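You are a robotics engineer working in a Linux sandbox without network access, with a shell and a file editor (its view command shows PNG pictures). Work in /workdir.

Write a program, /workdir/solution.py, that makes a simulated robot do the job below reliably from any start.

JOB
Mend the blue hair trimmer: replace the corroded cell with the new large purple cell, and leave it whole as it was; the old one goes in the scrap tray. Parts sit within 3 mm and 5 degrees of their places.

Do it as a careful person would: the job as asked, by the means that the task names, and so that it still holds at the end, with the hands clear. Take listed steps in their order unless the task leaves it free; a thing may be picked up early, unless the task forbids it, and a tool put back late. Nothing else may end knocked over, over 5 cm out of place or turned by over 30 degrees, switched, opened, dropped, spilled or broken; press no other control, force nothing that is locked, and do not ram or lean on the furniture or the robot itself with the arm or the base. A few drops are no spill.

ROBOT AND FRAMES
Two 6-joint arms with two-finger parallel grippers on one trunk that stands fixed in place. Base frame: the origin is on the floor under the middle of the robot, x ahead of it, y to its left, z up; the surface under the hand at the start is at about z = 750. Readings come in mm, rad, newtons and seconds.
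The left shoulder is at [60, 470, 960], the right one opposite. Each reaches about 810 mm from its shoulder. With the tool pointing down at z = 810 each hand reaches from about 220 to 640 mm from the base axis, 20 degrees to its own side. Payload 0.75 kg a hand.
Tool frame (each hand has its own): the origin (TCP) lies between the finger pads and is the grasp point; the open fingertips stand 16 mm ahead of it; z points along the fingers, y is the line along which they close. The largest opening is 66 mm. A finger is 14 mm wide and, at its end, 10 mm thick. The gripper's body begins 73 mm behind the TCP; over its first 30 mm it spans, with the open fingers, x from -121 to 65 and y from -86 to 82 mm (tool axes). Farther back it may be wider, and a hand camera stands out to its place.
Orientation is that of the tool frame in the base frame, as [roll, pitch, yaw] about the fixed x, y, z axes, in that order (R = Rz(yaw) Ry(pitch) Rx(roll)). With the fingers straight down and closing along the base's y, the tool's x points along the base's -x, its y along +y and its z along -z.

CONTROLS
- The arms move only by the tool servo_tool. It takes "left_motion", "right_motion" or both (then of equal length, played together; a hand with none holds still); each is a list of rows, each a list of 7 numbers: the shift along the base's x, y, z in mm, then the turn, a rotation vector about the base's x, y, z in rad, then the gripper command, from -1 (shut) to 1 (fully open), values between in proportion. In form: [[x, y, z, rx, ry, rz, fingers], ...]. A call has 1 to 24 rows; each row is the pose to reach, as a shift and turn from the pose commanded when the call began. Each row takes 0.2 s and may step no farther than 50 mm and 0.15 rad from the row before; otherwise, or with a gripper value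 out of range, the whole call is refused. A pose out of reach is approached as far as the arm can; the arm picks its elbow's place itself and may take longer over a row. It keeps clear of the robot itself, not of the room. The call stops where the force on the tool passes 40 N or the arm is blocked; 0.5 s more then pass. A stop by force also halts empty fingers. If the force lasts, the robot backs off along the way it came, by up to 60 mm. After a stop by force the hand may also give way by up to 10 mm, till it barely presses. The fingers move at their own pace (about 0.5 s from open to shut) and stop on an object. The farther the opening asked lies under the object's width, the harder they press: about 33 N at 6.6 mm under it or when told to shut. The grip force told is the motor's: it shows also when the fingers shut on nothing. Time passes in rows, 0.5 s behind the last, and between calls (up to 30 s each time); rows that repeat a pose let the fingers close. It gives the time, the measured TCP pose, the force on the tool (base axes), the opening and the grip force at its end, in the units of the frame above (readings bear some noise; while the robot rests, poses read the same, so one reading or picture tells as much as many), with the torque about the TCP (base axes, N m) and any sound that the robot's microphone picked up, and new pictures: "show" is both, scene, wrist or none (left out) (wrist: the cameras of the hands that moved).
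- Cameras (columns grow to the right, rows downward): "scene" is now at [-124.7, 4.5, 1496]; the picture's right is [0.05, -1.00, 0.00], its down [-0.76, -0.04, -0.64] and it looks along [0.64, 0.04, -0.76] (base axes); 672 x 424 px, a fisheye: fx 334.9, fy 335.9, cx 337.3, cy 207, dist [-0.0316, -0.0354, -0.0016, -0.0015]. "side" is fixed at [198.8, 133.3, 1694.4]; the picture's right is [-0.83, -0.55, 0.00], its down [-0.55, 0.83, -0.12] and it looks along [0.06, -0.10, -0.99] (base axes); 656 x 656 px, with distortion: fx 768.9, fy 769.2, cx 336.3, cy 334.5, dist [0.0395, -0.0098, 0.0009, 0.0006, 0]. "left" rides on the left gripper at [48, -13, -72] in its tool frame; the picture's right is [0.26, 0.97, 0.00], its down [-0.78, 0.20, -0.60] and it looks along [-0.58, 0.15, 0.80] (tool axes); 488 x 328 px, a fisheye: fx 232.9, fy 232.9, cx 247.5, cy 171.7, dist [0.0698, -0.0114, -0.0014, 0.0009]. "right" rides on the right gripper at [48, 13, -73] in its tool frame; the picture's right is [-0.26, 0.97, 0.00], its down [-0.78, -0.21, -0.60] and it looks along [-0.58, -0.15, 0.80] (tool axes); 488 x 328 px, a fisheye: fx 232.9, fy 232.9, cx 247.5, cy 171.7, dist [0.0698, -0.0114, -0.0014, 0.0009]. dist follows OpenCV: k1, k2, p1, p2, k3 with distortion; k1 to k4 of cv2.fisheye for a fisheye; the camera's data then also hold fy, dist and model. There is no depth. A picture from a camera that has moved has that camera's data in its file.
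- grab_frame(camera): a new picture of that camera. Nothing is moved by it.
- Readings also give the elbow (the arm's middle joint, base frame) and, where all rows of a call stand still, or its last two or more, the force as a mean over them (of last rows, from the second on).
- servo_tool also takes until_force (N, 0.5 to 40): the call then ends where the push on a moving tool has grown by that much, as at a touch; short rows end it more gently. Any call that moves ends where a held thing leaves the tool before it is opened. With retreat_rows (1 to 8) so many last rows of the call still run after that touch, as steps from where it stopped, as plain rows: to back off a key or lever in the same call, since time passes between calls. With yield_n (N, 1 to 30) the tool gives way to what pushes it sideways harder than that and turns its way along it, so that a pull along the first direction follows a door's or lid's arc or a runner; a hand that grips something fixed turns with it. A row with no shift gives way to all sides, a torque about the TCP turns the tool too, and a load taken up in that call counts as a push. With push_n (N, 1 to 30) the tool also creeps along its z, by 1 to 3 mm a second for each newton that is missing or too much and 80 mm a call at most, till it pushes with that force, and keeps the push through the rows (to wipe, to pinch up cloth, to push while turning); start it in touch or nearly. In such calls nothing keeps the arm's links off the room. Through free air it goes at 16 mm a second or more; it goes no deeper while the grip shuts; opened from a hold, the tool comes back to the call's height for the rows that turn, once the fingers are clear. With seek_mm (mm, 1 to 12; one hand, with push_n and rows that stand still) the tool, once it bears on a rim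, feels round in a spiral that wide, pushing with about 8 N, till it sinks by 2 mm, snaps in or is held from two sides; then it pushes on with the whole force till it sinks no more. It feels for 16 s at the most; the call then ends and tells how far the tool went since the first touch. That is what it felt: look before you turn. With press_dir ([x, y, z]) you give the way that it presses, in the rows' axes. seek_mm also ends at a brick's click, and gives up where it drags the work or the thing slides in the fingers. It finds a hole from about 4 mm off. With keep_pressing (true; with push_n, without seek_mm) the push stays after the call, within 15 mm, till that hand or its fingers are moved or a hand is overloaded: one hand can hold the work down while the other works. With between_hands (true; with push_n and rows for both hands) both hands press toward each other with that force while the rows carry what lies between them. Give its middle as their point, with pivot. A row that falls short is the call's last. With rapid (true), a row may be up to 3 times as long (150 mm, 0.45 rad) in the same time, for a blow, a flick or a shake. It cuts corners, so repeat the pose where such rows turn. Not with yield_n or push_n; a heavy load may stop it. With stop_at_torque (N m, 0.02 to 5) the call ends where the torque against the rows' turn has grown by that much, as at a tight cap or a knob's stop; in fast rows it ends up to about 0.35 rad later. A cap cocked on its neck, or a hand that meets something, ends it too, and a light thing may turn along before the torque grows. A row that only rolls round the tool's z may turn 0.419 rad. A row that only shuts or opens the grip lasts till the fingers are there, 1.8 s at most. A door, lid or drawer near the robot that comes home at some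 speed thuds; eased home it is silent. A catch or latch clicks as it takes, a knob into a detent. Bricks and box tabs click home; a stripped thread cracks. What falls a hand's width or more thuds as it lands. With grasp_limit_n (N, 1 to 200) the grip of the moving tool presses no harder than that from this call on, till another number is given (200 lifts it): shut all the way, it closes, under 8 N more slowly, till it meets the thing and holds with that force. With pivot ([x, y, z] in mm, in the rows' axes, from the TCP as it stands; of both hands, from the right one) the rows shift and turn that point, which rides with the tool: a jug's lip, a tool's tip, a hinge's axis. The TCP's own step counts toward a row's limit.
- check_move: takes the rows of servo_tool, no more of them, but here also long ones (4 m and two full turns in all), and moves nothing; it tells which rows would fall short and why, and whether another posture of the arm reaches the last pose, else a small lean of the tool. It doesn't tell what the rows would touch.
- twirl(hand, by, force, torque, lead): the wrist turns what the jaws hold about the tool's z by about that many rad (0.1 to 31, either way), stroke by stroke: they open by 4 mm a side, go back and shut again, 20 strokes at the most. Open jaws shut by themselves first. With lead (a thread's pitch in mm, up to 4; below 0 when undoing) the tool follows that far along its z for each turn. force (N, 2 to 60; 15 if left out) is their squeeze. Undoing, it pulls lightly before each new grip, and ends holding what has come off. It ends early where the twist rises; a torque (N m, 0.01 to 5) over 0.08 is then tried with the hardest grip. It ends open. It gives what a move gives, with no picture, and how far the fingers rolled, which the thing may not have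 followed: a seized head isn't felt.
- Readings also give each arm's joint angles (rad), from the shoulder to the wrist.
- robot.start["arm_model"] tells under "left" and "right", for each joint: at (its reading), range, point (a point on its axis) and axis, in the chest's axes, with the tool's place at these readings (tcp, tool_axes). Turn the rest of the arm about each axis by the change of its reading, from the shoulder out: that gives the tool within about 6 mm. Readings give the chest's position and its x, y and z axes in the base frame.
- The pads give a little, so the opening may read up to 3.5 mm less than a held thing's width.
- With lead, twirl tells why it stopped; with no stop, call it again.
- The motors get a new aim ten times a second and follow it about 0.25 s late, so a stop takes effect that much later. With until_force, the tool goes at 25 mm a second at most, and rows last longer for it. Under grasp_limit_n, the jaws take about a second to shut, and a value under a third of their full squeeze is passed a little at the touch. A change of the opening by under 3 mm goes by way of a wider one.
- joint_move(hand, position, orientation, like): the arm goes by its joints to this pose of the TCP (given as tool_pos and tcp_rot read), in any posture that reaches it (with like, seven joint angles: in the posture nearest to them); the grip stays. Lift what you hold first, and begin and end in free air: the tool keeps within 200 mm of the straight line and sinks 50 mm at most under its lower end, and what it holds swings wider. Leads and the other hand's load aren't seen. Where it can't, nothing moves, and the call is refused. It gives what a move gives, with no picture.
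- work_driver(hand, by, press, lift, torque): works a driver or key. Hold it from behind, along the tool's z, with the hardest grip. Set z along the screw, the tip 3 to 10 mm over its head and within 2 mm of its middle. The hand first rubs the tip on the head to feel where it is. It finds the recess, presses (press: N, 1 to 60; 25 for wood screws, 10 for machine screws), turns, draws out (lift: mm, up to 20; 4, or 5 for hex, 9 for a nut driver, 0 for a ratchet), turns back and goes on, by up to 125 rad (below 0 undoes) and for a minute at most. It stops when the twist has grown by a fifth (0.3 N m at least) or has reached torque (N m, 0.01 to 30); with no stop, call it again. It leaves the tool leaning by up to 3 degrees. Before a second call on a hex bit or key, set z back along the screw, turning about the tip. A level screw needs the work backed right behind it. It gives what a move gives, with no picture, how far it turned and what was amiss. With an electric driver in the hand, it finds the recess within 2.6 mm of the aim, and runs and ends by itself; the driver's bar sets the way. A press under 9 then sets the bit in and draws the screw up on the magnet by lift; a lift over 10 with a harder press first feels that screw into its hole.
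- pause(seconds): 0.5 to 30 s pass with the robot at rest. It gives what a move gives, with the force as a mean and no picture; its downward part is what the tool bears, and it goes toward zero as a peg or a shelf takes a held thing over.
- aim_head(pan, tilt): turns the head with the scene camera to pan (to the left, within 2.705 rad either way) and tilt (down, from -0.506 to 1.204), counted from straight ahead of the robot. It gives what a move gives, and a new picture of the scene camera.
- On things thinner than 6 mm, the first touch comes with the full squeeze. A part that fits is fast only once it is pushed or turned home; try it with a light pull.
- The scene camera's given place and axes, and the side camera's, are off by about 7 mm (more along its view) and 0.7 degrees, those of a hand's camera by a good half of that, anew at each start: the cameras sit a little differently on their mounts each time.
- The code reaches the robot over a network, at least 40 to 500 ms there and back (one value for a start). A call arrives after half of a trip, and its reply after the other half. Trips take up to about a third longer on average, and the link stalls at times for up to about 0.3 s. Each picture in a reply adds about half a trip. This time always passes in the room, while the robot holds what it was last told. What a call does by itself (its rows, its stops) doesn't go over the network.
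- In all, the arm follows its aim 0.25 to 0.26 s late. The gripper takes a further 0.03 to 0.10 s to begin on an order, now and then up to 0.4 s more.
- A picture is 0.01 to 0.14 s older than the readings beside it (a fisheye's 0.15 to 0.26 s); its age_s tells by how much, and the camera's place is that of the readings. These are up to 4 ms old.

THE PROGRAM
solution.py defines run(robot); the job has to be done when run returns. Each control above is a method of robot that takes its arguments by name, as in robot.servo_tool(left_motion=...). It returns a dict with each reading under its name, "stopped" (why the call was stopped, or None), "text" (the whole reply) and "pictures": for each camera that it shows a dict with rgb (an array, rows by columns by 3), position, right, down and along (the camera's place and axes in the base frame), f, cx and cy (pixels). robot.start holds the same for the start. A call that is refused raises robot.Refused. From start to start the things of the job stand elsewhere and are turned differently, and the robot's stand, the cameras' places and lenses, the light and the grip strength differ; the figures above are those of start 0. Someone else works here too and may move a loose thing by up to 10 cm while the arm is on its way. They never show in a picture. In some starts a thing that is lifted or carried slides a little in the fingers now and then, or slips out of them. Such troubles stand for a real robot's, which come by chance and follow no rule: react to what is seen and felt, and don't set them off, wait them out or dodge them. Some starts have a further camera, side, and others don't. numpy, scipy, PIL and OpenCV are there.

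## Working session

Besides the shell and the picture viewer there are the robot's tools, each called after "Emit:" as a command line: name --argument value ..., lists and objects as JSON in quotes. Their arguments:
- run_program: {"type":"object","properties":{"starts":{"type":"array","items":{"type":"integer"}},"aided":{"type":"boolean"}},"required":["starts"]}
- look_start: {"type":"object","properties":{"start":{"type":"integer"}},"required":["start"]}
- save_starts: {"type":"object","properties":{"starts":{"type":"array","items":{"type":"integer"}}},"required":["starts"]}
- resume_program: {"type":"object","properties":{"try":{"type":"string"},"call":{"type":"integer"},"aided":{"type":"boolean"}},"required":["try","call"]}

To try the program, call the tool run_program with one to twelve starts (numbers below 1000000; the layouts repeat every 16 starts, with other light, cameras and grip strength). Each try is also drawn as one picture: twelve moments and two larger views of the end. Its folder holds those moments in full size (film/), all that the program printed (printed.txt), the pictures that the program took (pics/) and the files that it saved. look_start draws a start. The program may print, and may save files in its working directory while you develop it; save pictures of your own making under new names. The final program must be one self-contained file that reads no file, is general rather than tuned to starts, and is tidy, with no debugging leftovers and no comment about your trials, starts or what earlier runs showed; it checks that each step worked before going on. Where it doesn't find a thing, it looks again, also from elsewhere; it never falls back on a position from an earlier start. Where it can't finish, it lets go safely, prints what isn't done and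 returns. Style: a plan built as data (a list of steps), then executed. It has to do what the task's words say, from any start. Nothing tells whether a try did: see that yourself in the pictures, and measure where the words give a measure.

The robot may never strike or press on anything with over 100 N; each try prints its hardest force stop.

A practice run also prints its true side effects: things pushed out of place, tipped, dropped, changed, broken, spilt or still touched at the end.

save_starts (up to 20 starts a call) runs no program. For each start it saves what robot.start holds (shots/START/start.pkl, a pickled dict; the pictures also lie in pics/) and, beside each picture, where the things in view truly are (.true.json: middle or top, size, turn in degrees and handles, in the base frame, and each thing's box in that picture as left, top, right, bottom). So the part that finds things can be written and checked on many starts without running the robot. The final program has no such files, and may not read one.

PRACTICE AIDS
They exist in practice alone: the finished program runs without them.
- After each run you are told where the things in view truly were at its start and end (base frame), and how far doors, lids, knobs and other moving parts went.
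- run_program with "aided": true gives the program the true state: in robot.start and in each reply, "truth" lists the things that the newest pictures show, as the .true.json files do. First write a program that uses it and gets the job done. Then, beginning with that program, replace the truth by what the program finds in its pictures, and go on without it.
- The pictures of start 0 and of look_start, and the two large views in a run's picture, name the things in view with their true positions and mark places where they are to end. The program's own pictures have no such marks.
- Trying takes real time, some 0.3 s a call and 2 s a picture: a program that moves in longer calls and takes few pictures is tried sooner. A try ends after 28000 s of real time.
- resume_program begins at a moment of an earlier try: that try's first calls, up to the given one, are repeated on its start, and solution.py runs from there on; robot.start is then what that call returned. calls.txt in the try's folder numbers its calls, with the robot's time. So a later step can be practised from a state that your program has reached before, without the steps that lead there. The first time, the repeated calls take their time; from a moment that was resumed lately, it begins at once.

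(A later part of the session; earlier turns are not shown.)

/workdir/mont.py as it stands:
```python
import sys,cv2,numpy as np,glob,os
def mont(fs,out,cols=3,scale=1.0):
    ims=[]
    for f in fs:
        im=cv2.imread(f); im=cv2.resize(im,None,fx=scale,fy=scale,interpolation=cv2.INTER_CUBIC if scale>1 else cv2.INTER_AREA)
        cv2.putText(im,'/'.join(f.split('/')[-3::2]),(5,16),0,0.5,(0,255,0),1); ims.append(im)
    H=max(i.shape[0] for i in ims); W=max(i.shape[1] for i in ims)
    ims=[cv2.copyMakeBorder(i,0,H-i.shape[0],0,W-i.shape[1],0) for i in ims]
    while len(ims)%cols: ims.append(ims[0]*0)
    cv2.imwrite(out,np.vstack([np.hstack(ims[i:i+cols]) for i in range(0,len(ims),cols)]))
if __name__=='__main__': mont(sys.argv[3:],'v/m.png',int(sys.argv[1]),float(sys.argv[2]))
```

```bash
cd /workdir && cp -r src bak/src_1040 && ls runs | tail -12 && grep -v "lower \|pull \|press " runs/027_start13/out.txt | cut -c1-200
```

```text
021_start13
022_start13
023_start13
024_start19
025_start20
026_start13
027_start0
027_start11
027_start13
027_start2
027_start3
027_start4
STEP survey log 0 t 0.0
[6] see r closed 0.96/156 at [384.6 -24.2 753. ] -87.3 d=[ 0.8 -4.   3. ] [-2.5  0.1 -2.3] err=[0. 0. 0.] [0. 0. 0.]
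STEP take_cover_off log 6 t 12.0
[10] see l closed 0.80/66 at [393.2 -22.2 753.8] -84.4 d=[-1.2  5.   3.8] [ 0.9 -3.4  2. ] err=[0. 0. 0.] [0. 0. 0.]
[12] see l closed 0.84/111 at [391.7 -21.2 751.8] -84.7 d=[-0.2  2.7  1.8] [ 1.6 -1.   1.1] err=[-1.  -3.2  2.3] [ 2.5  0.1 -1.2]
[19] see l closed 0.89/118 at [390.8 -21.3 751.5] -83.5 d=[0.2 0.9 1.5] [-0.3 -0.5  0.9] err=[-2.8 -3.9  2. ] [ 3.   0.2 -0.5]
[20] at grasp l t=41.3 e=[ 0.4 -0.  -0.4] [-0.  0.  0.] F=[4.6 3.1 7.1] w=65.5 m=0.21
[21] gripped l t=42.9 e=[ 1.  -1.9 -0.8] [-0.   0.1  0.4] F=[3.2 0.9 4.8] w=41.8 m=0.20
[23] see r closed 0.97/149 at [388.9 -20.  749.6] -84.0 d=[-1.3 -0.9 -0.4] [-1.4 -0.2  0.3] err=[ 1.8  3.2 -2.8] [ 0.1 -2.   3. ]
[25] see r closed 0.94/185 at [390.4 -21.7 750.7] -84.3 d=[0.7 0.4 0.7] [-0.7  0.  -0.1] err=[ 1.5  1.8 -2.6] [ 0.3 -2.6  2.8]
[32] see r closed 0.92/183 at [390.3 -21.1 750.3] -84.5 d=[0.1 0.4 0.3] [-0.4  0.7 -0.3] err=[ 0.7  2.3 -3.1] [ 0.3 -3.   2.8]
[36] at grasp r t=64.8 e=[0.3 1.6 0. ] [ 0.2  0.1 -0.4] F=[-4.2  4.4 -2.4] w=66.0 m=0.40
[37] gripped r t=67.0 e=[-0.1  0.7  0.1] [ 0.1  0.1 -0.4] F=[-1.5  2.7  0.5] w=44.9 m=0.40
[40] !! t=71.2 ['heard: pop']
[50] held r cover 0.91/158 d=[0.3 0.1 0.1] [-0.1 -0.3  0.5] w=44.9
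[50] plan r cost 1.7 grasp [-14.1   0.   30.4] axis [-4.8  0.1 -8.7] roll 0.0 goal [ 510.  -121.1  740.3] -84
[52] held r cover 0.94/161 d=[-0.1 -0.2 -0.1] [-0.4  0.1  0.1] w=44.9
[53] !! t=94.6 ['stopped in row 5 (right hand): the held thing left the tool; the commanded pose is now the measured one']
Trouble: stopped in row 5 (right hand): the held thing left the tool; the commanded pose is now the measured one
[62] see r cover 1.00/138 at [ 504.1 -117.7  738.9] -96.5 d=[-4.4 -6.7 -7.4] [  1.5   0.3 -11.7] err=[ 0.2  2.5 -3.4] [ 0.1 -3.3  3. ]
STEP scrap_old_cell log 62 t 113.6
[66] see l loaded 0.67/202 at [390.6 -23.5 751.9] -86.3 d=[2.4 0.4 1.9] [ 3.2  1.3 -2. ] err=[-2.4 -4.8  1.5] [ 3.2  0.1 -0.8]
[68] see l loaded 0.76/339 at [388.9 -23.4 751.5] -85.1 d=[ 1.2 -1.2  1.5] [ 0.1  1.8 -0.3] err=[-3.6 -3.   0.1] [3.1 0.5 0.4]
[75] see l loaded 0.70/339 at [389.8 -22.6 750.5] -85.0 d=[ 0.2 -0.1  0.5] [-0.3  1.1 -0.1] err=[-2.6 -1.4 -1.5] [2.2 0.7 0.4]
[79] at grasp l t=156.1 e=[ 0.4 -0.2  0.4] [ 0.1 -0.4  0.2] F=[-1.2  0.   1. ] w=66.0 m=0.24
[80] gripped l t=157.7 e=[ 0.6 -0.7  0.1] [-0.  -0.4  0.5] F=[0.8 0.1 4.7] w=45.1 m=0.23
[82] see r loaded 0.93/262 at [388.  -23.1 750.5] -84.6 d=[ 0.4 -1.9  0.5] [-0.4  0.3  0.3] err=[ 0.4  3.6 -2.8] [ 0.  -3.4  3.9]
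[85] see r loaded 0.93/288 at [389.2 -22.6 750.3] -85.1 d=[-0.2 -0.4  0.3] [-1.1 -0.1 -0.1] err=[ 1.3  4.1 -3.1] [-0.1 -3.6  3.7]
[89] see r loaded 0.89/303 at [389.  -22.3 750.2] -84.9 d=[-0.5 -0.5  0.2] [-0.7 -0.2  0. ] err=[ 1.7  3.9 -3.4] [-0.  -3.5  3.7]
[93] at grasp r t=177.4 e=[ 0.  -0.  -0.9] [-0.1 -0.1 -0.5] F=[ 4.3 -5.1  4. ] w=19.1 m=0.46
[94] gripped r t=179.1 e=[-0.1  0.1 -0.9] [-0.3  0.  -0.4] F=[ 3.3 -3.5  1.9] w=16.6 m=0.45
[97] !! t=183.5 ['heard: pop']
[107] held r corroded 0.85/57 d=[-1.3  0.6  1.7] [-0.   1.2 -0.5] w=16.6
[107] plan r cost 0.0 grasp [-0.5 -0.6  7.3] axis [-2.3 -0.  -9.7] roll 0.0 goal [ 385. -240.  763.] 90
[110] see r scrap 0.92/81 at [ 387.7 -234.4  744.8] 89.9 d=[ 5.6 -2.7 -5.2] [-0.7 -0.  -0.1] err=[ 2.2  3.6 -3.6] [ 0.1 -3.4  3.7]
[112] held r corroded 0.79/52 d=[ 0.   0.4 -1.3] [-0.   1.2  0.9] w=16.6
[122] see r corroded 0.89/49 at [ 391.2 -234.5  766.3] 88.9 d=[ 1.7 -4.5  3.3] [-0.  -2.8 -1. ] err=[ 1.5  2.1 -2.2] [-0.1 -3.2  3.8]
STEP fit_new_cell log 122 t 227.4
[122] plan l cost 0.8 grasp [-20.    0.    9.2] axis [ 4.3 -0.  -9. ] roll 0 goal [394.1 -74.8 763. ] -85
[127] see l new 0.96/53 at [315.  -12.8 757. ] -110.5 d=[-0.1 -0.1 -2. ] [ 0.   0.3 -0.5] err=[-2.5 -1.2 -2. ] [1.7 0.6 0.4]
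[130] see l new 0.96/74 at [315.9 -12.2 759.5] -110.4 d=[-1.   0.6  0.5] [0.  0.3 0.1] err=[-2.5 -1.2 -0.8] [1.6 0.7 0.5]
[135] see l new 0.91/90 at [316.4 -11.9 759.4] -110.1 d=[-0.8  0.4  0.4] [0.  0.9 0.2] err=[-2.8 -1.5 -1. ] [1.8 0.3 0.6]
[139] at grasp l t=255.2 e=[ 0.4 -0.9  0. ] [-0.2  0.  -0.1] F=[-1.3 -4.3  5.8] w=32.0 m=0.43
[140] gripped l t=256.8 e=[ 1.6 -2.8  0. ] [-0.5  0.1  0.2] F=[-3.1 -5.   6.2] w=16.7 m=0.43
[142] held l new 0.99/71 d=[ 1.9 -0.4 -0.3] [-0.  -0.9 -0.3] w=16.6
[145] see l empty 0.96/167 at [386.8 -22.1 752.2] -87.1 d=[-0.8 -2.6  2.2] [-0.5  1.2 -2.2] err=[-3.  -1.8 -1. ] [ 2.  -0.   0.5]
[147] see l empty 0.70/119 at [388.2 -23.8 748.5] -85.9 d=[ 1.2 -0.9 -1.5] [ 0.3  0.6 -0.7] err=[ 0.  -2.6 -2.2] [ 1.5 -0.1  2.2]
[149] held l new 0.81/58 d=[-0.3  0.2  2. ] [ 0.   2.6 -0.8] w=16.6
[168] see l empty 0.37/64 at [369.4 -36.1 743.3] -88.9 d=[ 11.9 -20.5  -6.7] [ 0.1 -0.4 -3.5] err=[ 0.9 -1.8 -1.3] [1.6 0.2 2.3]
[170] see l empty 0.46/99 at [412.7 -23.7 759.3] -83.8 d=[ 3.  23.6  9.3] [-0.6 -0.8  1.7] err=[ 0.9 -1.8 -1.3] [1.6 0.2 2.3]
Trouble: the trimmer isn't where it was
[173] plan l cost 0.9 grasp [-21.8  -0.2   6.9] axis [ 4.6  0.1 -8.9] roll 0.0 goal [494.7  19.5 759. ] -86
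[175] held l new 0.78/56 d=[ 0.  -0.2  1.2] [-0.   0.2  0.7] w=16.6
Trouble: something is in the way of the new cell
[180] plan l cost 1.0 grasp [-21.8   0.3   5.6] axis [ 4.6  0.  -8.9] roll 0.0 goal [490.2 161.9 759. ] -86
[182] held l new 0.96/70 d=[-0.1  0.6 -1.2] [ 0.  -1.8  0.2] w=16.5
Trouble: something is in the way of the new cell
STEP clear_hands log 184 t 336.6
[186] plan l cost 1.5 grasp [-21.5  -0.3   7.5] axis [ 4.4  0.  -9. ] roll 0.0 goal [531.  281.6 759. ] -87
[188] held l new 0.97/76 d=[-0.5  0.   4.8] [  0.  -13.4   0.2] w=16.6
Trouble: something is in the way of the new cell
[192] plan l cost 1.7 grasp [-19.8  -0.2   7.5] axis [ 2.2  0.  -9.8] roll 0.0 goal [428.3 271.9 759. ] -87
[194] held l new 1.00/75 d=[-0.3 -0.1 -3.2] [-0.   6.8  0.2] w=16.6
[204] see l new 1.00/56 at [433.  269.3 758.9] -87.4 d=[ 2.8  4.5 -0.1] [0.  0.5 0.1] err=[ 0.9 -1.8 -1.3] [1.6 0.2 2.3]
Not done: fit the new cell; put the cover back on; put the trimmer back where it lay; take the hands clear
END calls 207 t 374.9 real 457 cpu 52
```

```bash
cd /workdir && ls runs/027_start13 runs/027_start13/film; cat runs/027_start13/printed.txt | cut -c1-300 | tail -30
```

```text
runs/027_start13:
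calls.txt
ck_clear_hands.pkl
ck_fit_new_cell.pkl
ck_scrap_old_cell.pkl
ck_survey.pkl
ck_take_cover_off.pkl
film
film.png
log.pkl
notes.pkl
out.txt
ov
pics
printed.txt
solution.py

runs/027_start13/film:
00_0s.png
01_12s.png
02_39s.png
03_59s.png
04_88s.png
05_108s.png
06_140s.png
07_172s.png
08_220s.png
09_262s.png
10_326s.png
11_375s.png
Trouble: stopped in row 5 (right hand): the held thing left the tool; the commanded pose is now the measured one
Trouble: the trimmer isn't where it was
Trouble: something is in the way of the new cell
Trouble: something is in the way of the new cell
Trouble: something is in the way of the new cell
Not done: fit the new cell; put the cover back on; put the trimmer back where it lay; take the hands clear
END calls 207 t 374.9 real 457 cpu 52
```

```bash
cd /workdir && awk '/STEP fit_new_cell/{f=1} f' runs/027_start13/out.txt | cut -c1-200; ls runs/027_start13/ov | tr '\n' ' '
```

```text
STEP fit_new_cell log 122 t 227.4
[122] plan l cost 0.8 grasp [-20.    0.    9.2] axis [ 4.3 -0.  -9. ] roll 0 goal [394.1 -74.8 763. ] -85
[127] see l new 0.96/53 at [315.  -12.8 757. ] -110.5 d=[-0.1 -0.1 -2. ] [ 0.   0.3 -0.5] err=[-2.5 -1.2 -2. ] [1.7 0.6 0.4]
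[130] see l new 0.96/74 at [315.9 -12.2 759.5] -110.4 d=[-1.   0.6  0.5] [0.  0.3 0.1] err=[-2.5 -1.2 -0.8] [1.6 0.7 0.5]
[135] see l new 0.91/90 at [316.4 -11.9 759.4] -110.1 d=[-0.8  0.4  0.4] [0.  0.9 0.2] err=[-2.8 -1.5 -1. ] [1.8 0.3 0.6]
[139] at grasp l t=255.2 e=[ 0.4 -0.9  0. ] [-0.2  0.  -0.1] F=[-1.3 -4.3  5.8] w=32.0 m=0.43
[140] gripped l t=256.8 e=[ 1.6 -2.8  0. ] [-0.5  0.1  0.2] F=[-3.1 -5.   6.2] w=16.7 m=0.43
[142] held l new 0.99/71 d=[ 1.9 -0.4 -0.3] [-0.  -0.9 -0.3] w=16.6
[145] see l empty 0.96/167 at [386.8 -22.1 752.2] -87.1 d=[-0.8 -2.6  2.2] [-0.5  1.2 -2.2] err=[-3.  -1.8 -1. ] [ 2.  -0.   0.5]
[147] see l empty 0.70/119 at [388.2 -23.8 748.5] -85.9 d=[ 1.2 -0.9 -1.5] [ 0.3  0.6 -0.7] err=[ 0.  -2.6 -2.2] [ 1.5 -0.1  2.2]
[149] held l new 0.81/58 d=[-0.3  0.2  2. ] [ 0.   2.6 -0.8] w=16.6
[155] lower 12 l t=282.4 e=[-0.9 -1.6 13.2] [-0.3  0.5  0.2] F=[-1.  -2.   2.4] w=16.6 m=0.29
[156] lower 9 l t=283.6 e=[1.3 0.8 7.9] [ 0.2 -0.3 -0.1] F=[4.5 1.8 1.7] w=16.6 m=0.29
[157] lower 6 l t=284.8 e=[-1.  -0.2  7.9] [-0.4  0.2 -0.1] F=[0.8 0.3 2.5] w=16.6 m=0.28
[158] lower 3 l t=286.1 e=[-1.2 -0.3  6.9] [-0.4  0.2  0. ] F=[2.9 1.1 4.8] w=16.6 m=0.28
[159] lower 0 l t=287.3 e=[-1.  -0.5  6.3] [-0.3  0.4  0.1] F=[3.  1.1 6.1] w=16.6 m=0.28
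[160] press 4 l t=288.9 e=[-1.7 -0.9  4.4] [-0.4 -0.2 -0.8] F=[ 6.   4.  14.3] w=16.6 m=0.27
[161] press 8 l t=290.6 e=[-1.4 -0.8  4. ] [-1.  -0.4 -0.9] F=[-1.4  1.3 15.7] w=16.6 m=0.27
[162] press 12 l t=292.2 e=[-1.  -0.8  3.8] [-1.5 -0.8 -1.4] F=[-5.6 -1.1 21.3] w=16.6 m=0.27
[163] press 16 l t=293.9 e=[-0.2 -0.4  3.6] [-2.  -1.3 -1.8] F=[-7.8 -2.3 27. ] w=16.6 m=0.27
[164] press 20 l t=295.5 e=[ 0.2 -0.1  3.3] [-2.2 -1.8 -2.1] F=[-9.8 -3.1 32. ] w=16.6 m=0.27
[168] see l empty 0.37/64 at [369.4 -36.1 743.3] -88.9 d=[ 11.9 -20.5  -6.7] [ 0.1 -0.4 -3.5] err=[ 0.9 -1.8 -1.3] [1.6 0.2 2.3]
[170] see l empty 0.46/99 at [412.7 -23.7 759.3] -83.8 d=[ 3.  23.6  9.3] [-0.6 -0.8  1.7] err=[ 0.9 -1.8 -1.3] [1.6 0.2 2.3]
Trouble: the trimmer isn't where it was
[173] plan l cost 0.9 grasp [-21.8  -0.2   6.9] axis [ 4.6  0.1 -8.9] roll 0.0 goal [494.7  19.5 759. ] -86
[175] held l new 0.78/56 d=[ 0.  -0.2  1.2] [-0.   0.2  0.7] w=16.6
[176] lower 14 l t=324.2 e=[ 0.6  2.3 11.9] [-0.1 -0.2 -0.1] F=[4.7 5.3 2.3] w=16.6 m=0.27
[177] lower 7 l t=325.4 e=[-1.8  0.2 11.4] [-0.4  0.4 -0. ] F=[4.3 5.1 5.7] w=16.6 m=0.26
Trouble: something is in the way of the new cell
[180] plan l cost 1.0 grasp [-21.8   0.3   5.6] axis [ 4.6  0.  -8.9] roll 0.0 goal [490.2 161.9 759. ] -86
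[182] held l new 0.96/70 d=[-0.1  0.6 -1.2] [ 0.  -1.8  0.2] w=16.5
[183] lower 14 l t=335.1 e=[-0.8 -5.2 24.1] [-1.3  0.8 -0. ] F=[ 3.   3.5 11. ] w=16.6 m=0.50
Trouble: something is in the way of the new cell
STEP clear_hands log 184 t 336.6
[186] plan l cost 1.5 grasp [-21.5  -0.3   7.5] axis [ 4.4  0.  -9. ] roll 0.0 goal [531.  281.6 759. ] -87
[188] held l new 0.97/76 d=[-0.5  0.   4.8] [  0.  -13.4   0.2] w=16.6
[189] lower 14 l t=344.8 e=[ 5.9 -8.1 26.4] [-1.5  0.4  1.3] F=[ 4.9 11.3 15.5] w=16.6 m=0.51
Trouble: something is in the way of the new cell
[192] plan l cost 1.7 grasp [-19.8  -0.2   7.5] axis [ 2.2  0.  -9.8] roll 0.0 goal [428.3 271.9 759. ] -87
[194] held l new 1.00/75 d=[-0.3 -0.1 -3.2] [-0.   6.8  0.2] w=16.6
[195] lower 14 l t=354.5 e=[ 1.   1.5 14.9] [-0.4 -0.2 -0.1] F=[ 0.  -1.9  1.9] w=16.6 m=0.41
[196] lower 7 l t=355.9 e=[0.9 0.5 8.5] [-0.1 -0.   0.1] F=[1.6 2.9 1.9] w=16.6 m=0.40
[197] lower 3 l t=357.1 e=[ 0.9 -0.   5.1] [-0.3 -0.2  0.1] F=[0.4 2.8 1.6] w=16.6 m=0.39
[198] lower -1 l t=358.3 e=[ 0.6 -0.9  1.2] [-0.4 -0.   0. ] F=[2.1 4.3 4.8] w=16.6 m=0.38
[199] lower -5 l t=359.5 e=[-0.2 -2.1  0.8] [-0.5  0.2  0.3] F=[ 5.2  8.  15.8] w=16.6 m=0.38
[204] see l new 1.00/56 at [433.  269.3 758.9] -87.4 d=[ 2.8  4.5 -0.1] [0.  0.5 0.1] err=[ 0.9 -1.8 -1.3] [1.6 0.2 2.3]
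Not done: fit the new cell; put the cover back on; put the trimmer back where it lay; take the hands clear
END calls 207 t 374.9 real 457 cpu 52
006_closed.jpg 010_closed.jpg 012_closed.jpg 019_closed.jpg 023_closed.jpg 025_closed.jpg 032_closed.jpg 050_cover.jpg 052_cover.jpg 062_cover.jpg 066_loaded.jpg 068_loaded.jpg 075_loaded.jpg 082_loaded.jpg 085_loaded.jpg 089_loaded.jpg 107_corroded.jpg 110_scrap.jpg 112_corroded.jpg 122_corroded.jpg 127_new.jpg 130_new.jpg 135_new.jpg 142_new.jpg 145_empty.jpg 147_empty.jpg 149_new.jpg 168_empty.jpg 170_empty.jpg 175_new.jpg 182_new.jpg 188_new.jpg 194_new.jpg 204_new.jpg 
```

View /workdir/runs/027_start13/film.png

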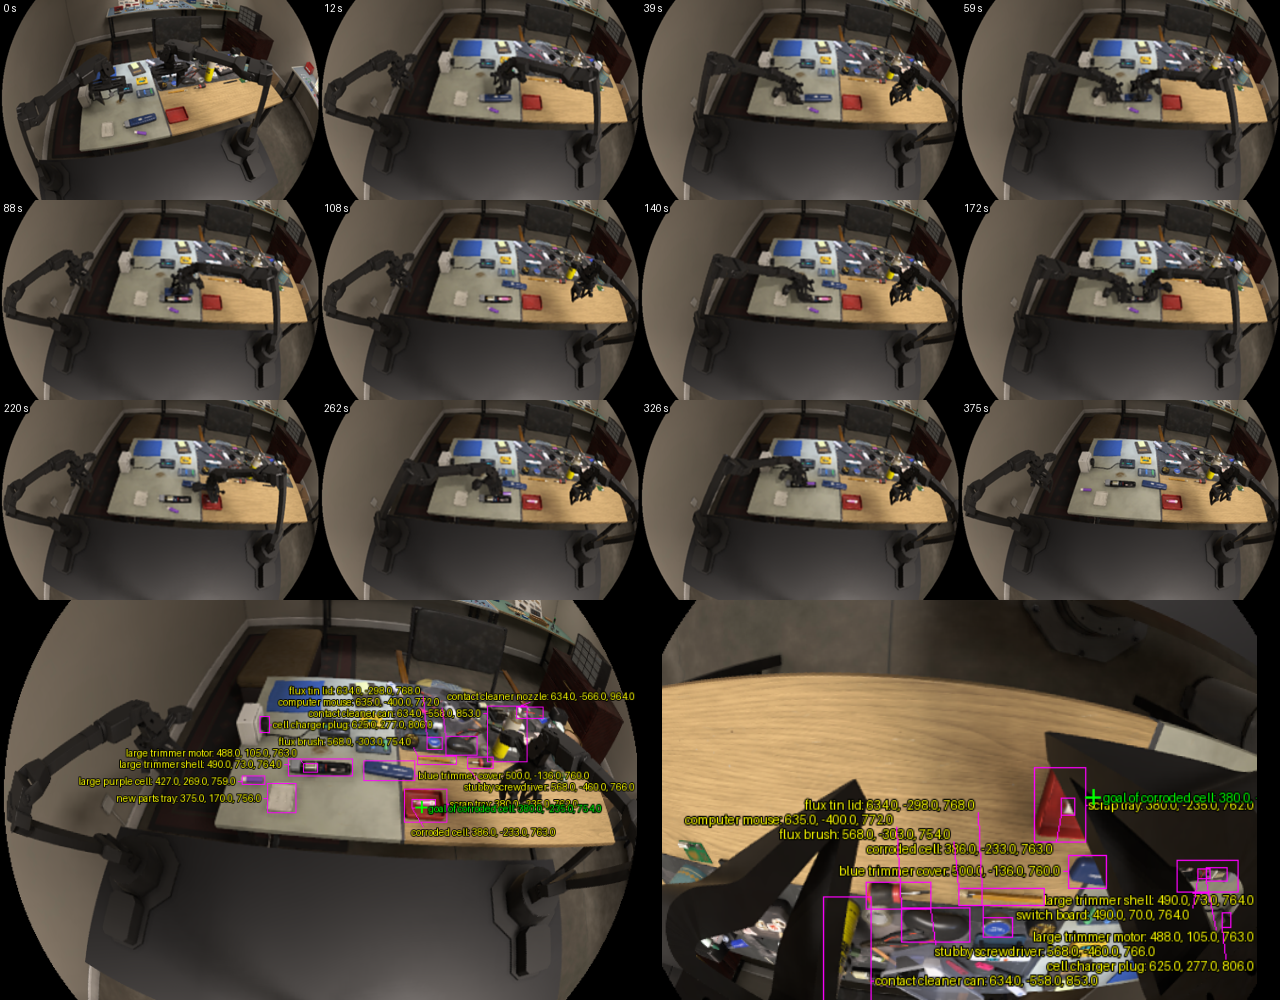

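```bash
cd /workdir && python mont.py 2 0.7 runs/027_start13/ov/{147_empty,149_new,168_empty,170_empty,175_new,182_new}.jpg
```

```text
(no output)
```

View /workdir/v/m.png

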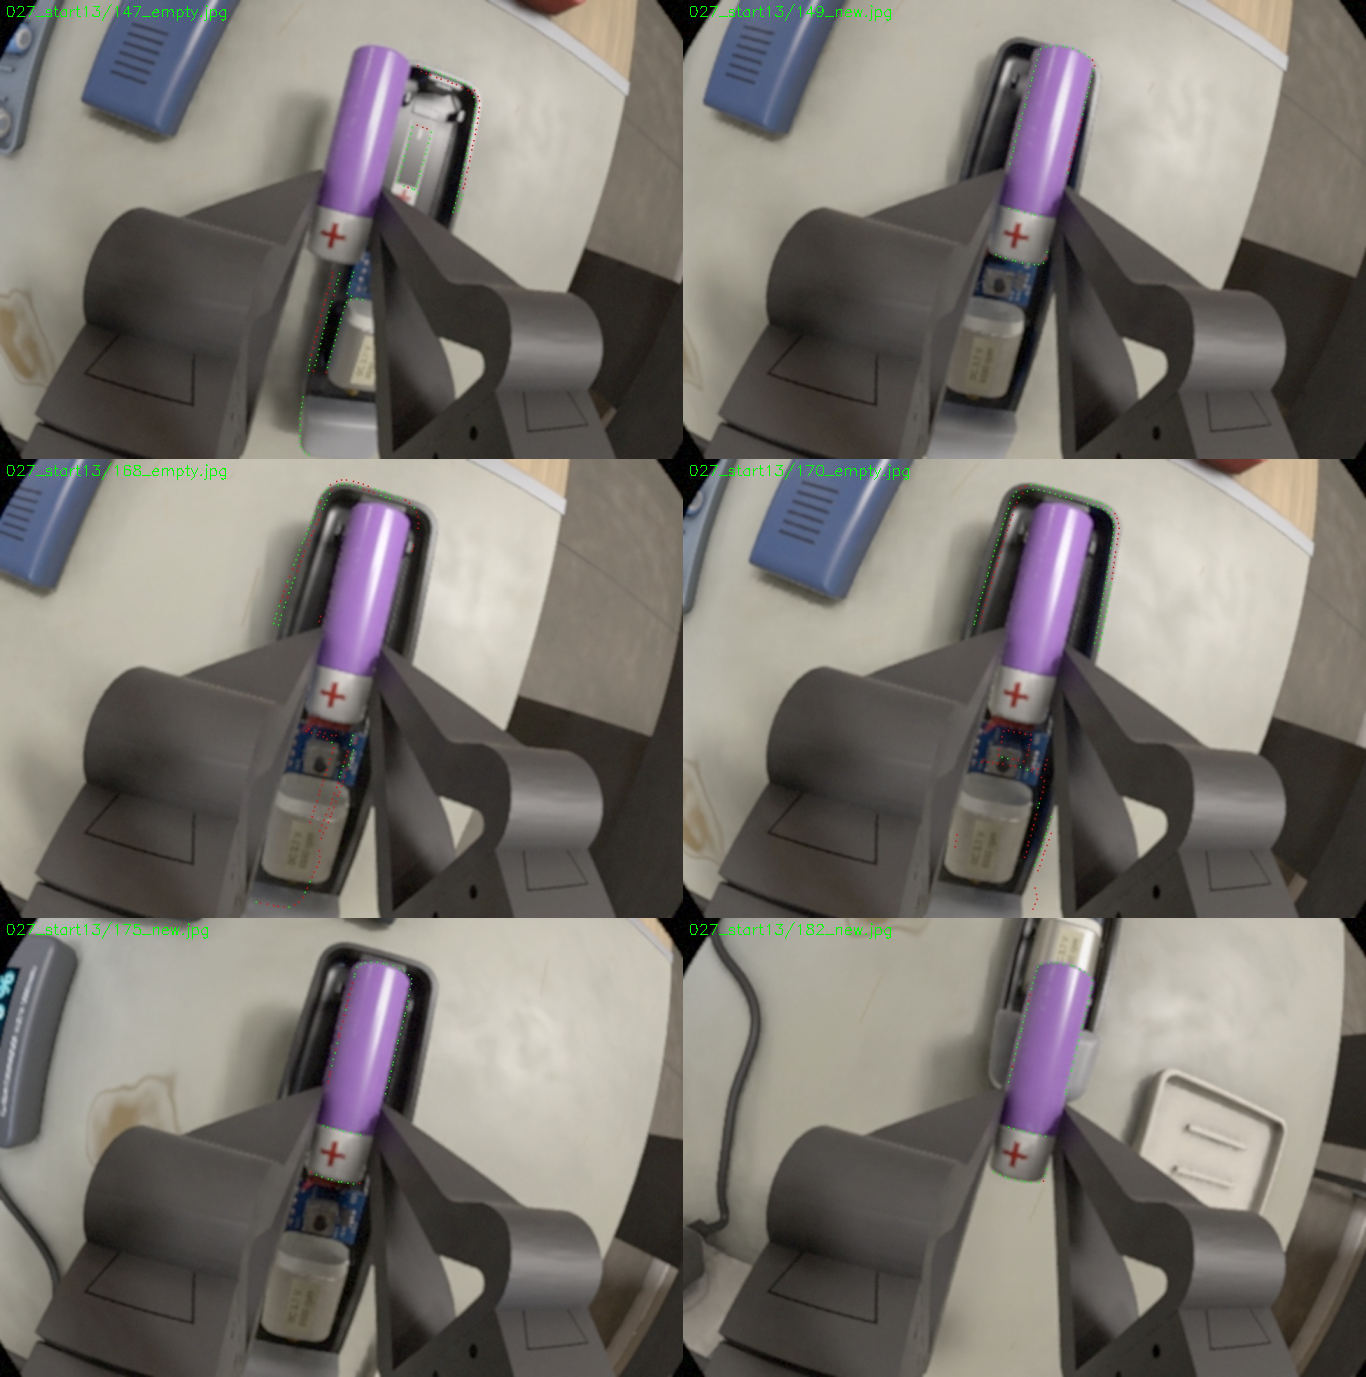

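```bash
cd /workdir && for s in 0 2 3 4 11; do echo "== $s"; awk '/STEP fit_new_cell/{f=1} /STEP put_trimmer_back/{f=0} f' runs/027_start$s/out.txt | grep -v "at grasp\|gripped\|see . new\|see . cover\|lower 12\|lower 9" | cut -c1-150; done
```

```text
== 0
STEP fit_new_cell log 150 t 266.8
[150] plan l cost 0.4 grasp [-17.1   0.   11. ] axis [ 2.5 -0.  -9.7] roll 0 goal [442.8 -30.5 763. ] -87
[170] held l new 0.97/76 d=[-0.1  0.2  0.3] [ 0.  -1.  -0.1] w=16.6
[174] see l empty 0.88/167 at [431.7  20.  756.3] -91.2 d=[ 1.2 -8.   6.3] [-2.1 -0.1 -4.7] err=[ 5.  -3.1  0.2] [ 3.4 -0.9 -5.2]
[176] see l empty 0.81/149 at [440.2  18.3 749.4] -86.9 d=[ 3.4  0.6 -0.6] [ 0.4  0.1 -0.2] err=[14.6 -3.1 -6.5] [ 3.7 -2.  -0.7]
[178] held l new 0.94/74 d=[ 0.2 -0.5  1.2] [-0.  -2.5  0.2] w=16.6
[186] lower 6 l t=326.9 e=[-0.9  0.7  6.7] [-0.   0.2 -0.1] F=[6.3 5.2 1.2] w=16.6 m=0.19
[187] lower 3 l t=328.1 e=[-1.5 -0.   5.3] [-0.1  0.2 -0.1] F=[4.3 3.1 2.7] w=16.6 m=0.18
[188] lower 0 l t=329.4 e=[-1.2 -0.6  1.4] [-0.3  0.3  0. ] F=[-3.4 -1.8  4.6] w=16.6 m=0.18
[189] !! t=331.0 ['heard: snap']
[189] press 4 l t=331.0 e=[-0.7 -0.4  0.3] [-0.4  0.1  0.1] F=[-4.9 -2.4 11.1] w=16.6 m=0.18
[190] press 8 l t=332.6 e=[-0.1 -0.1 -2.1] [-1.1 -0.7 -0.4] F=[-5.5 -2.9 16.3] w=16.6 m=0.17
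[195] see l loaded 0.87/257 at [440.2  22.  748.5] -87.5 d=[-0.3  0.8 -1.5] [-0.8  0.9 -0.3] err=[13.8 -0.4 -6.3] [ 3.9 -1.7 -1.2]
STEP put_cover_on log 195 t 339.0
[195] plan r cost 0.1 grasp [19.6  0.  31. ] axis [-2.5  0.  -9.7] roll 0.0 goal [440.4  21.6 750. ] -87
[213] held r cover 0.96/168 d=[-0.7 -0.3  0.1] [-1.   0.1  0.2] w=44.6
[216] see r loaded 0.77/138 at [434.4  23.  753.7] -87.6 d=[-1.7 -5.8  3.7] [-3.3  1.5 -0.1] err=[12.3 -7.4 -4.8] [-2.9  3.4  2.1]
[218] see r loaded 0.64/148 at [443.5  25.4 747. ] -89.1 d=[-3.4  4.  -3. ] [-0.3  0.7 -1.7] err=[16.5 -8.3 -6.7] [-3.4  2.2  1.8]
[220] held r cover 0.97/171 d=[-0.1 -0.2 -0.2] [-0.6 -0.2  0. ] w=44.6
[225] lower 6 r t=404.4 e=[-0.2 -0.6  3.7] [-0.  -0.2 -0.2] F=[ 4.2 -3.8  2.3] w=44.6 m=0.26
[226] lower 3 r t=405.6 e=[-1.1  0.3  3.7] [-0.2  0.3 -0.1] F=[-1.1  1.1  2.6] w=44.6 m=0.26
[227] !! t=406.9 ['heard: snap']
[227] lower 0 r t=406.9 e=[-1.4  0.5  2.7] [-0.1  0.3 -0.1] F=[ 1.6 -2.   9.7] w=44.6 m=0.26
[228] press 4 r t=408.5 e=[-1.6  0.4  2.7] [ 0.3  0.2 -0.1] F=[-0.1 -0.2 13.7] w=44.6 m=0.26
[233] see r closed 1.00/140 at [441.5  27.9 751.8] -89.4 d=[-2.8 -2.   1.8] [-1.2  0.3  0.1] err=[15.8 -8.5 -5.1] [-3.4  1.4  1.7]
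== 2
STEP fit_new_cell log 157 t 276.3
[157] plan l cost 2.1 grasp [-13.2   0.   12.4] axis [  0.   0. -10.] roll 0 goal [380.2 -22.9 763. ] -91
[177] held l new 0.94/81 d=[0.  0.3 0.3] [-0.  -2.3  0.6] w=16.6
[180] see l empty 0.95/125 at [381.2  23.2 747.5] -92.7 d=[ 6.3 -0.1 -2.5] [-1.1 -1.1 -1.5] err=[ 9.   4.2 -0.6] [-0.6  2.9  2.6]
[182] see l empty 0.89/153 at [381.4  27.4 749.5] -90.6 d=[ 1.8  0.1 -0.5] [ 0.2 -0.6  0.7] err=[9.5 8.8 1. ] [0.2 2.4 4. ]
[184] held l new 0.99/84 d=[ 0.4 -0.1  0.4] [-0.   0.9 -0.2] w=16.6
[191] lower 6 l t=330.2 e=[ 1.5 -1.   5.9] [ 0.1 -0.   0.2] F=[4.5 3.2 2.2] w=16.6 m=0.15
[192] lower 3 l t=331.4 e=[-0.2 -1.4  4.5] [-0.1  0.4  0.2] F=[5.9 3.  4.4] w=16.6 m=0.14
[193] lower 0 l t=332.6 e=[-0.7 -1.7  4. ] [-0.2  0.2  0.2] F=[8.1 5.8 5. ] w=16.6 m=0.14
[194] !! t=334.2 ['heard: snap']
[194] press 4 l t=334.2 e=[-1.6 -2.1 -0.8] [-0.4  0.5  0.2] F=[-1.6 -0.8  6.6] w=16.6 m=0.13
[195] press 8 l t=335.8 e=[-1.5 -2.  -1.5] [-0.3  0.4  0.3] F=[-5.4 -3.5 14.4] w=16.6 m=0.13
[200] see l loaded 0.80/231 at [383.1  26.5 748.8] -91.0 d=[ 2.7  1.8 -1.2] [-0.8  0.8  0.6] err=[ 9.2 10.   1.1] [0.5 2.6 3.3]
STEP put_cover_on log 200 t 342.2
[200] plan r cost 0.0 grasp [19.6  0.  31. ] axis [-2.5  0.  -9.7] roll 0.0 goal [383.   26.6 750. ] -91
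[221] held r cover 0.95/168 d=[-0.4  0.2  0.7] [0.6 0.1 0.1] w=44.5
[224] see r loaded 0.84/146 at [378.8  25.6 747. ] -90.8 d=[ 1.1 -4.2 -3. ] [-0.2 -1.4  0.3] err=[ 2.9  8.3 -1.4] [-0.1 -1.8  2.8]
[226] see r loaded 0.76/167 at [384.5  28.8 752.6] -91.2 d=[-2.3  2.2  2.6] [ 0.7 -0.2 -0.1] err=[6.1 8.5 0.8] [ 0.6 -1.8  2.7]
[228] held r cover 1.00/175 d=[-0.2 -0.1 -0. ] [-0.3 -0.1  0. ] w=44.5
[236] lower 6 r t=404.3 e=[ 0.1 -0.5  6.6] [-0.   0.  -0.3] F=[ 4.  -1.9  1.2] w=44.5 m=0.36
[237] lower 3 r t=405.5 e=[0.  0.8 4.1] [ 0.1  0.2 -0.2] F=[ 2.8 -0.5  0.9] w=44.5 m=0.35
[238] lower 0 r t=406.7 e=[0.1 0.9 0.9] [ 0.1  0.1 -0.1] F=[ 4.6 -3.2  2.4] w=44.5 m=0.35
[239] !! t=408.3 ['heard: snap']
[239] press 4 r t=408.3 e=[-0.4  0.9 -0.2] [ 0.1  0.1 -0.1] F=[ 4.3 -3.3  8.4] w=44.5 m=0.34
[240] press 8 r t=409.9 e=[-0.4  1.  -0.2] [ 0.3 -0.1 -0. ] F=[ 0.4 -0.9 15.3] w=44.5 m=0.34
[245] see r closed 1.00/135 at [382.5  26.4 748.6] -91.8 d=[ 0.2  0.3 -1.4] [-0.6 -0.8 -0.3] err=[ 4.7  6.8 -0.9] [ 0.5 -1.   2.3]
== 3
STEP fit_new_cell log 191 t 277.9
[191] plan r cost 14.2 grasp [-13.2   0.   12.4] axis [  0.   0. -10.] roll 0.2 goal [ 414.9 -130.   763. ] -75
[212] held r new 0.92/80 d=[ 2.9 -0.   0.8] [ 0.   1.6 -0. ] w=17.1
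[215] see r empty 0.92/131 at [395.2 -78.4 748. ] -77.0 d=[-2.6 -5.6 -2. ] [-1.7 -0.  -2.1] err=[ 5.3 -0.9 -5.8] [-0.8 -0.1 -3.1]
[217] see r empty 0.97/158 at [402.1 -80.6 750. ] -74.6 d=[1.4 0.6 0. ] [1.7 0.3 0.4] err=[11.8 -2.5 -4.2] [-0.5 -1.1 -1.1]
[219] held r new 0.89/77 d=[ 0.1 -0.3  0.3] [-0.  -0.2  0.1] w=17.1
[227] lower 6 r t=324.7 e=[-0.6 -0.5  5. ] [-0.1  0.1 -0.1] F=[-3.5  3.7  2.2] w=17.1 m=0.46
[228] lower 3 r t=325.7 e=[ 0.3 -0.9  4.4] [-0.3 -0.  -0.2] F=[-4.1  4.2  4.7] w=17.1 m=0.45
[229] lower 0 r t=326.6 e=[ 0.5 -1.3  1.9] [-0.3 -0.  -0.2] F=[-2.2  4.8  5. ] w=17.1 m=0.45
[230] !! t=328.0 ['heard: snap']
[230] press 4 r t=328.0 e=[ 1.6 -1.8 -0.6] [-0.4 -0.2 -0.1] F=[-0.3 -0.7  6.2] w=17.1 m=0.44
[231] press 8 r t=329.4 e=[ 1.6 -2.  -1. ] [-0.4 -0.3 -0.1] F=[-1.5  1.3 13.3] w=17.1 m=0.44
[236] see r loaded 0.88/254 at [400.7 -80.4 747.8] -74.2 d=[ 0.8 -0.7 -2.2] [-0.1  1.6  1.1] err=[10.6 -1.6 -3.9] [-0.7 -1.1 -1.7]
STEP put_cover_on log 236 t 334.9
[236] plan r cost 0.6 grasp [19.6  0.  31. ] axis [-2.5  0.  -9.7] roll 0.0 goal [401.3 -80.8 750. ] -74
[254] held r cover 0.97/168 d=[0.3 0.2 0. ] [ 0.3 -0.4  0.1] w=44.5
[257] see r loaded 0.79/138 at [394.7 -78.5 750.4] -76.0 d=[-3.9 -5.3  0.4] [ 1.   0.2 -1.5] err=[ 2.1 -0.4 -4.2] [-1.1 -0.3 -3. ]
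[259] see r loaded 0.77/110 at [396.1 -82.  745.2] -74.4 d=[ 1.6 -2.5 -4.8] [-0.1 -0.6  0.7] err=[ 5.6 -1.8 -4.4] [-1.3 -0.4 -2.5]
[261] held r cover 1.00/176 d=[ 0.1 -0.1 -0.2] [-0.2 -0.2  0. ] w=44.5
[268] lower 6 r t=385.1 e=[-0.6 -0.3  4.7] [-0.2  0.1 -0.1] F=[ 1.5 -3.8  1.3] w=44.5 m=0.51
[269] lower 3 r t=386.0 e=[-0.9  0.5  4. ] [0.2 0.1 0.1] F=[-0.6  1.2  1. ] w=44.5 m=0.51
[270] !! t=387.0 ['heard: snap']
[270] lower 0 r t=387.0 e=[-0.5  0.6  1.5] [ 0.3  0.2 -0.2] F=[-0.6  1.5  8. ] w=44.5 m=0.51
[271] press 4 r t=388.4 e=[-0.5  0.6  1.5] [ 0.5  0.1 -0.2] F=[-1.8  2.6 13.5] w=44.5 m=0.51
[276] see r closed 1.00/136 at [398.1 -80.  750.6] -75.4 d=[0.  0.2 0.6] [-0.4 -0.6 -0.2] err=[ 7.1 -0.4 -2.3] [-1.5  0.3 -2.8]
== 4
STEP fit_new_cell log 123 t 217.9
[123] plan r cost 3.6 grasp [-1.9  0.  11. ] axis [-2.5  0.  -9.7] roll 0.2 goal [341.5 -37.2 763. ] -103
[141] held r new 0.90/52 d=[-0.8  0.4 -0.4] [0.  0.5 0.4] w=16.8
[145] see r empty 0.85/199 at [351.2  13.  752. ] -105.7 d=[ 1.2 -1.5  2. ] [ 0.5 -0.4 -3.1] err=[  2.  -14.4  -4.5] [-2.  -3.5  3.8]
[147] see r empty 0.89/224 at [352.   10.9 749.5] -102.4 d=[ 3.1 -0.1 -0.5] [0.9 0.4 0.3] err=[  5.9 -15.5  -6.6] [-1.6 -3.4  6.7]
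[149] held r new 0.90/52 d=[-0.3  0.1  1.3] [-0.   1.  -0.7] w=16.8
[155] lower 6 r t=270.9 e=[-0.   0.5  5.4] [ 0.1  0.3 -0.2] F=[0.1 0.2 2.6] w=16.8 m=0.21
[156] lower 3 r t=272.1 e=[-1.5  0.7  4.3] [-0.   0.1 -0.1] F=[ 5.6 -2.1  2.2] w=16.8 m=0.21
[157] lower 0 r t=273.3 e=[-2.3  1.3  2.1] [ 0.2  0.8 -0.4] F=[1.  0.7 5.1] w=16.8 m=0.20
[158] !! t=274.9 ['heard: snap']
[158] press 4 r t=274.9 e=[-0.4  0.6 -0.5] [ 0.1  0.2 -0.3] F=[-1.  -0.9  9.4] w=16.8 m=0.21
[159] press 8 r t=276.5 e=[-0.1  0.4 -1.3] [ 0.4  0.  -0. ] F=[-5.7  0.7 11.6] w=16.8 m=0.20
[164] see r loaded 0.84/254 at [347.7   1.8 748.5] -103.5 d=[12.9 -2.2 -1.5] [ 0.   0.3 -0.3] err=[  6.1 -12.9  -6.1] [-1.7 -3.   5.8]
STEP put_cover_on log 164 t 283.6
[164] plan r cost 1.0 grasp [ 8.3  0.  32.4] axis [  0.   0. -10.] roll 0.0 goal [348.7   3.8 750. ] -103
[181] held r cover 0.99/150 d=[ 2.4  0.2 -0.8] [ 0.6 -0.1 -0.4] w=44.4
[184] see r loaded 0.92/201 at [347.5   0.5 754.1] -103.6 d=[ 3.5 -0.5  4.1] [-1.2  0.8 -0.1] err=[ 7.8 -9.7 -1.8] [-1.8 -2.9  5. ]
[186] see r loaded 0.74/134 at [349.7   7.7 749. ] -103.5 d=[-5.  -0.1 -1. ] [1.7 0.2 0.1] err=[ 8.4 -7.  -4.9] [-2.3 -3.4  5. ]
[188] held r cover 1.00/150 d=[ 0.   0.1 -0.1] [0.2 0.1 0. ] w=44.4
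[192] lower 6 r t=335.7 e=[-0.2  0.7  5.2] [ 0.  -0.   0.2] F=[-4.1  1.2  1.6] w=44.4 m=0.29
[193] lower 3 r t=336.9 e=[ 1.1 -0.1  2.4] [-0.1 -0.   0.2] F=[-6.5  2.3  2. ] w=44.4 m=0.28
[194] !! t=338.1 ['heard: snap']
[194] lower 0 r t=338.1 e=[ 1.  -0.3 -0.1] [-0.2 -0.2 -0.2] F=[ 6.2 -2.2  5.5] w=44.4 m=0.28
[195] press 4 r t=339.8 e=[ 1.  -0.3 -0.2] [-0.2 -0.3 -0.2] F=[ 4.6 -0.2 10. ] w=44.4 m=0.28
[200] see r closed 0.85/119 at [348.9   3.6 750.5] -103.7 d=[-0.6  0.1  0.5] [-0.  -0.3  0.7] err=[  7.5 -10.2  -4. ] [-2.6 -3.4  4. ]
== 11
STEP fit_new_cell log 154 t 237.1
[154] plan l cost 0.4 grasp [-1.9  0.  11. ] axis [-2.5  0.  -9.7] roll 0 goal [374.6  35.5 763. ] -105
[176] held l new 0.90/55 d=[-0.5 -0.5  2.5] [-0.   2.  -0.5] w=16.3
[180] see l empty 0.93/189 at [385.2  83.6 749.2] -108.0 d=[ 3.2 -2.4 -0.8] [-1.5 -1.  -2.8] err=[-0.1  1.7 -1.5] [ 1.4  1.1 -1.2]
[182] see l empty 0.79/186 at [388.1  84.8 749.3] -106.6 d=[ 1.1  0.2 -0.7] [ 0.3 -0.4 -1.3] err=[ 4.3  4.2 -1.1] [ 2.1 -0.1  1.4]
[184] held l new 0.81/52 d=[0.  0.  0.5] [0.  0.3 1. ] w=16.3
[192] lower 6 l t=297.7 e=[-0.4  0.7  5.8] [-0.1 -0.1  0.1] F=[-6.5 -6.9  3.1] w=16.3 m=0.23
[193] lower 3 l t=298.8 e=[0.5 1.3 3.7] [ 0.3 -0.1  0.1] F=[2.8 1.5 3.9] w=16.3 m=0.23
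[194] lower 0 l t=299.9 e=[0.3 1.3 2.2] [ 0.4 -0.3 -0. ] F=[1.3 1.9 4.5] w=16.3 m=0.23
[195] press 4 l t=301.4 e=[0.3 1.1 1.3] [ 0.4 -0.3  0. ] F=[-2.5 -2.1 13. ] w=16.3 m=0.23
[196] !! t=302.9 ['heard: snap']
[196] press 8 l t=302.9 e=[0.1 1.3 0.6] [ 0.1 -0.5  0. ] F=[-2.6 -1.  19.5] w=16.3 m=0.22
[197] press 12 l t=304.4 e=[ 0.   1.4 -0.6] [-0.2 -0.9  0.4] F=[ 2.4  5.  23.6] w=16.3 m=0.22
[202] see l loaded 0.87/237 at [389.2  84.9 748.4] -105.7 d=[ 0.7  1.3 -1.6] [ 0.3  1.  -0.5] err=[ 4.8  4.8 -0.4] [ 1.9 -0.2  2.3]
STEP put_cover_on log 202 t 310.4
[202] plan r cost 0.9 grasp [22.5  0.  29.2] axis [-4.3  0.  -9. ] roll 0.0 goal [388.6  84.8 750. ] -106
[220] held r cover 1.00/174 d=[-0.6  0.1  0.7] [ 0.3 -0.3  0. ] w=44.2
[223] see r loaded 0.71/105 at [382.5  87.5 749.4] -106.5 d=[-0.9 -6.6 -0.6] [-1.5  0.4 -0.8] err=[-5.8  7.1 -4.7] [-2.5 -2.1  5.4]
[225] see r loaded 0.84/169 at [389.5  81.2 748.3] -106.9 d=[ 3.3  3.3 -1.7] [ 0.5 -1.5 -1.1] err=[-1.3  5.6 -3.5] [-2.8 -2.5  5.9]
[227] held r cover 1.00/175 d=[0.1 0.1 0.1] [-0.   0.   0.1] w=44.2
[235] lower 6 r t=365.1 e=[-0.1 -0.2  3.4] [-0.1 -0.3  0. ] F=[ 4.9 -2.9  1.2] w=44.2 m=0.22
[236] lower 3 r t=366.2 e=[-0.   0.4  2.5] [-0.2 -0.  -0. ] F=[-1.6  0.7  3.4] w=44.2 m=0.22
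[237] lower 0 r t=367.3 e=[-0.8  0.6  2.5] [ 0.   0.3 -0.2] F=[ 2.  -0.2  6. ] w=44.4 m=0.22
[238] press 4 r t=368.8 e=[-0.9  0.7  2.2] [ 0.1  0.4 -0.1] F=[-4.6  2.  12.1] w=44.5 m=0.22
[239] press 8 r t=370.2 e=[0.1 0.6 1.9] [ 0.3 -0.1 -0.2] F=[-2.3 -0.7 16.4] w=44.3 m=0.21
[240] !! t=371.7 ['heard: snap']
[240] press 12 r t=371.7 e=[0.7 0.5 1.4] [ 0.6 -0.3 -0.1] F=[-8.3  0.8 21.7] w=44.4 m=0.20
[245] see r closed 1.00/135 at [385.   85.8 751.1] -105.6 d=[-0.2 -2.3  1.1] [-0.6 -0.3 -0. ] err=[-3.5  8.1 -2.8] [-2.8 -3.   7. ]
```

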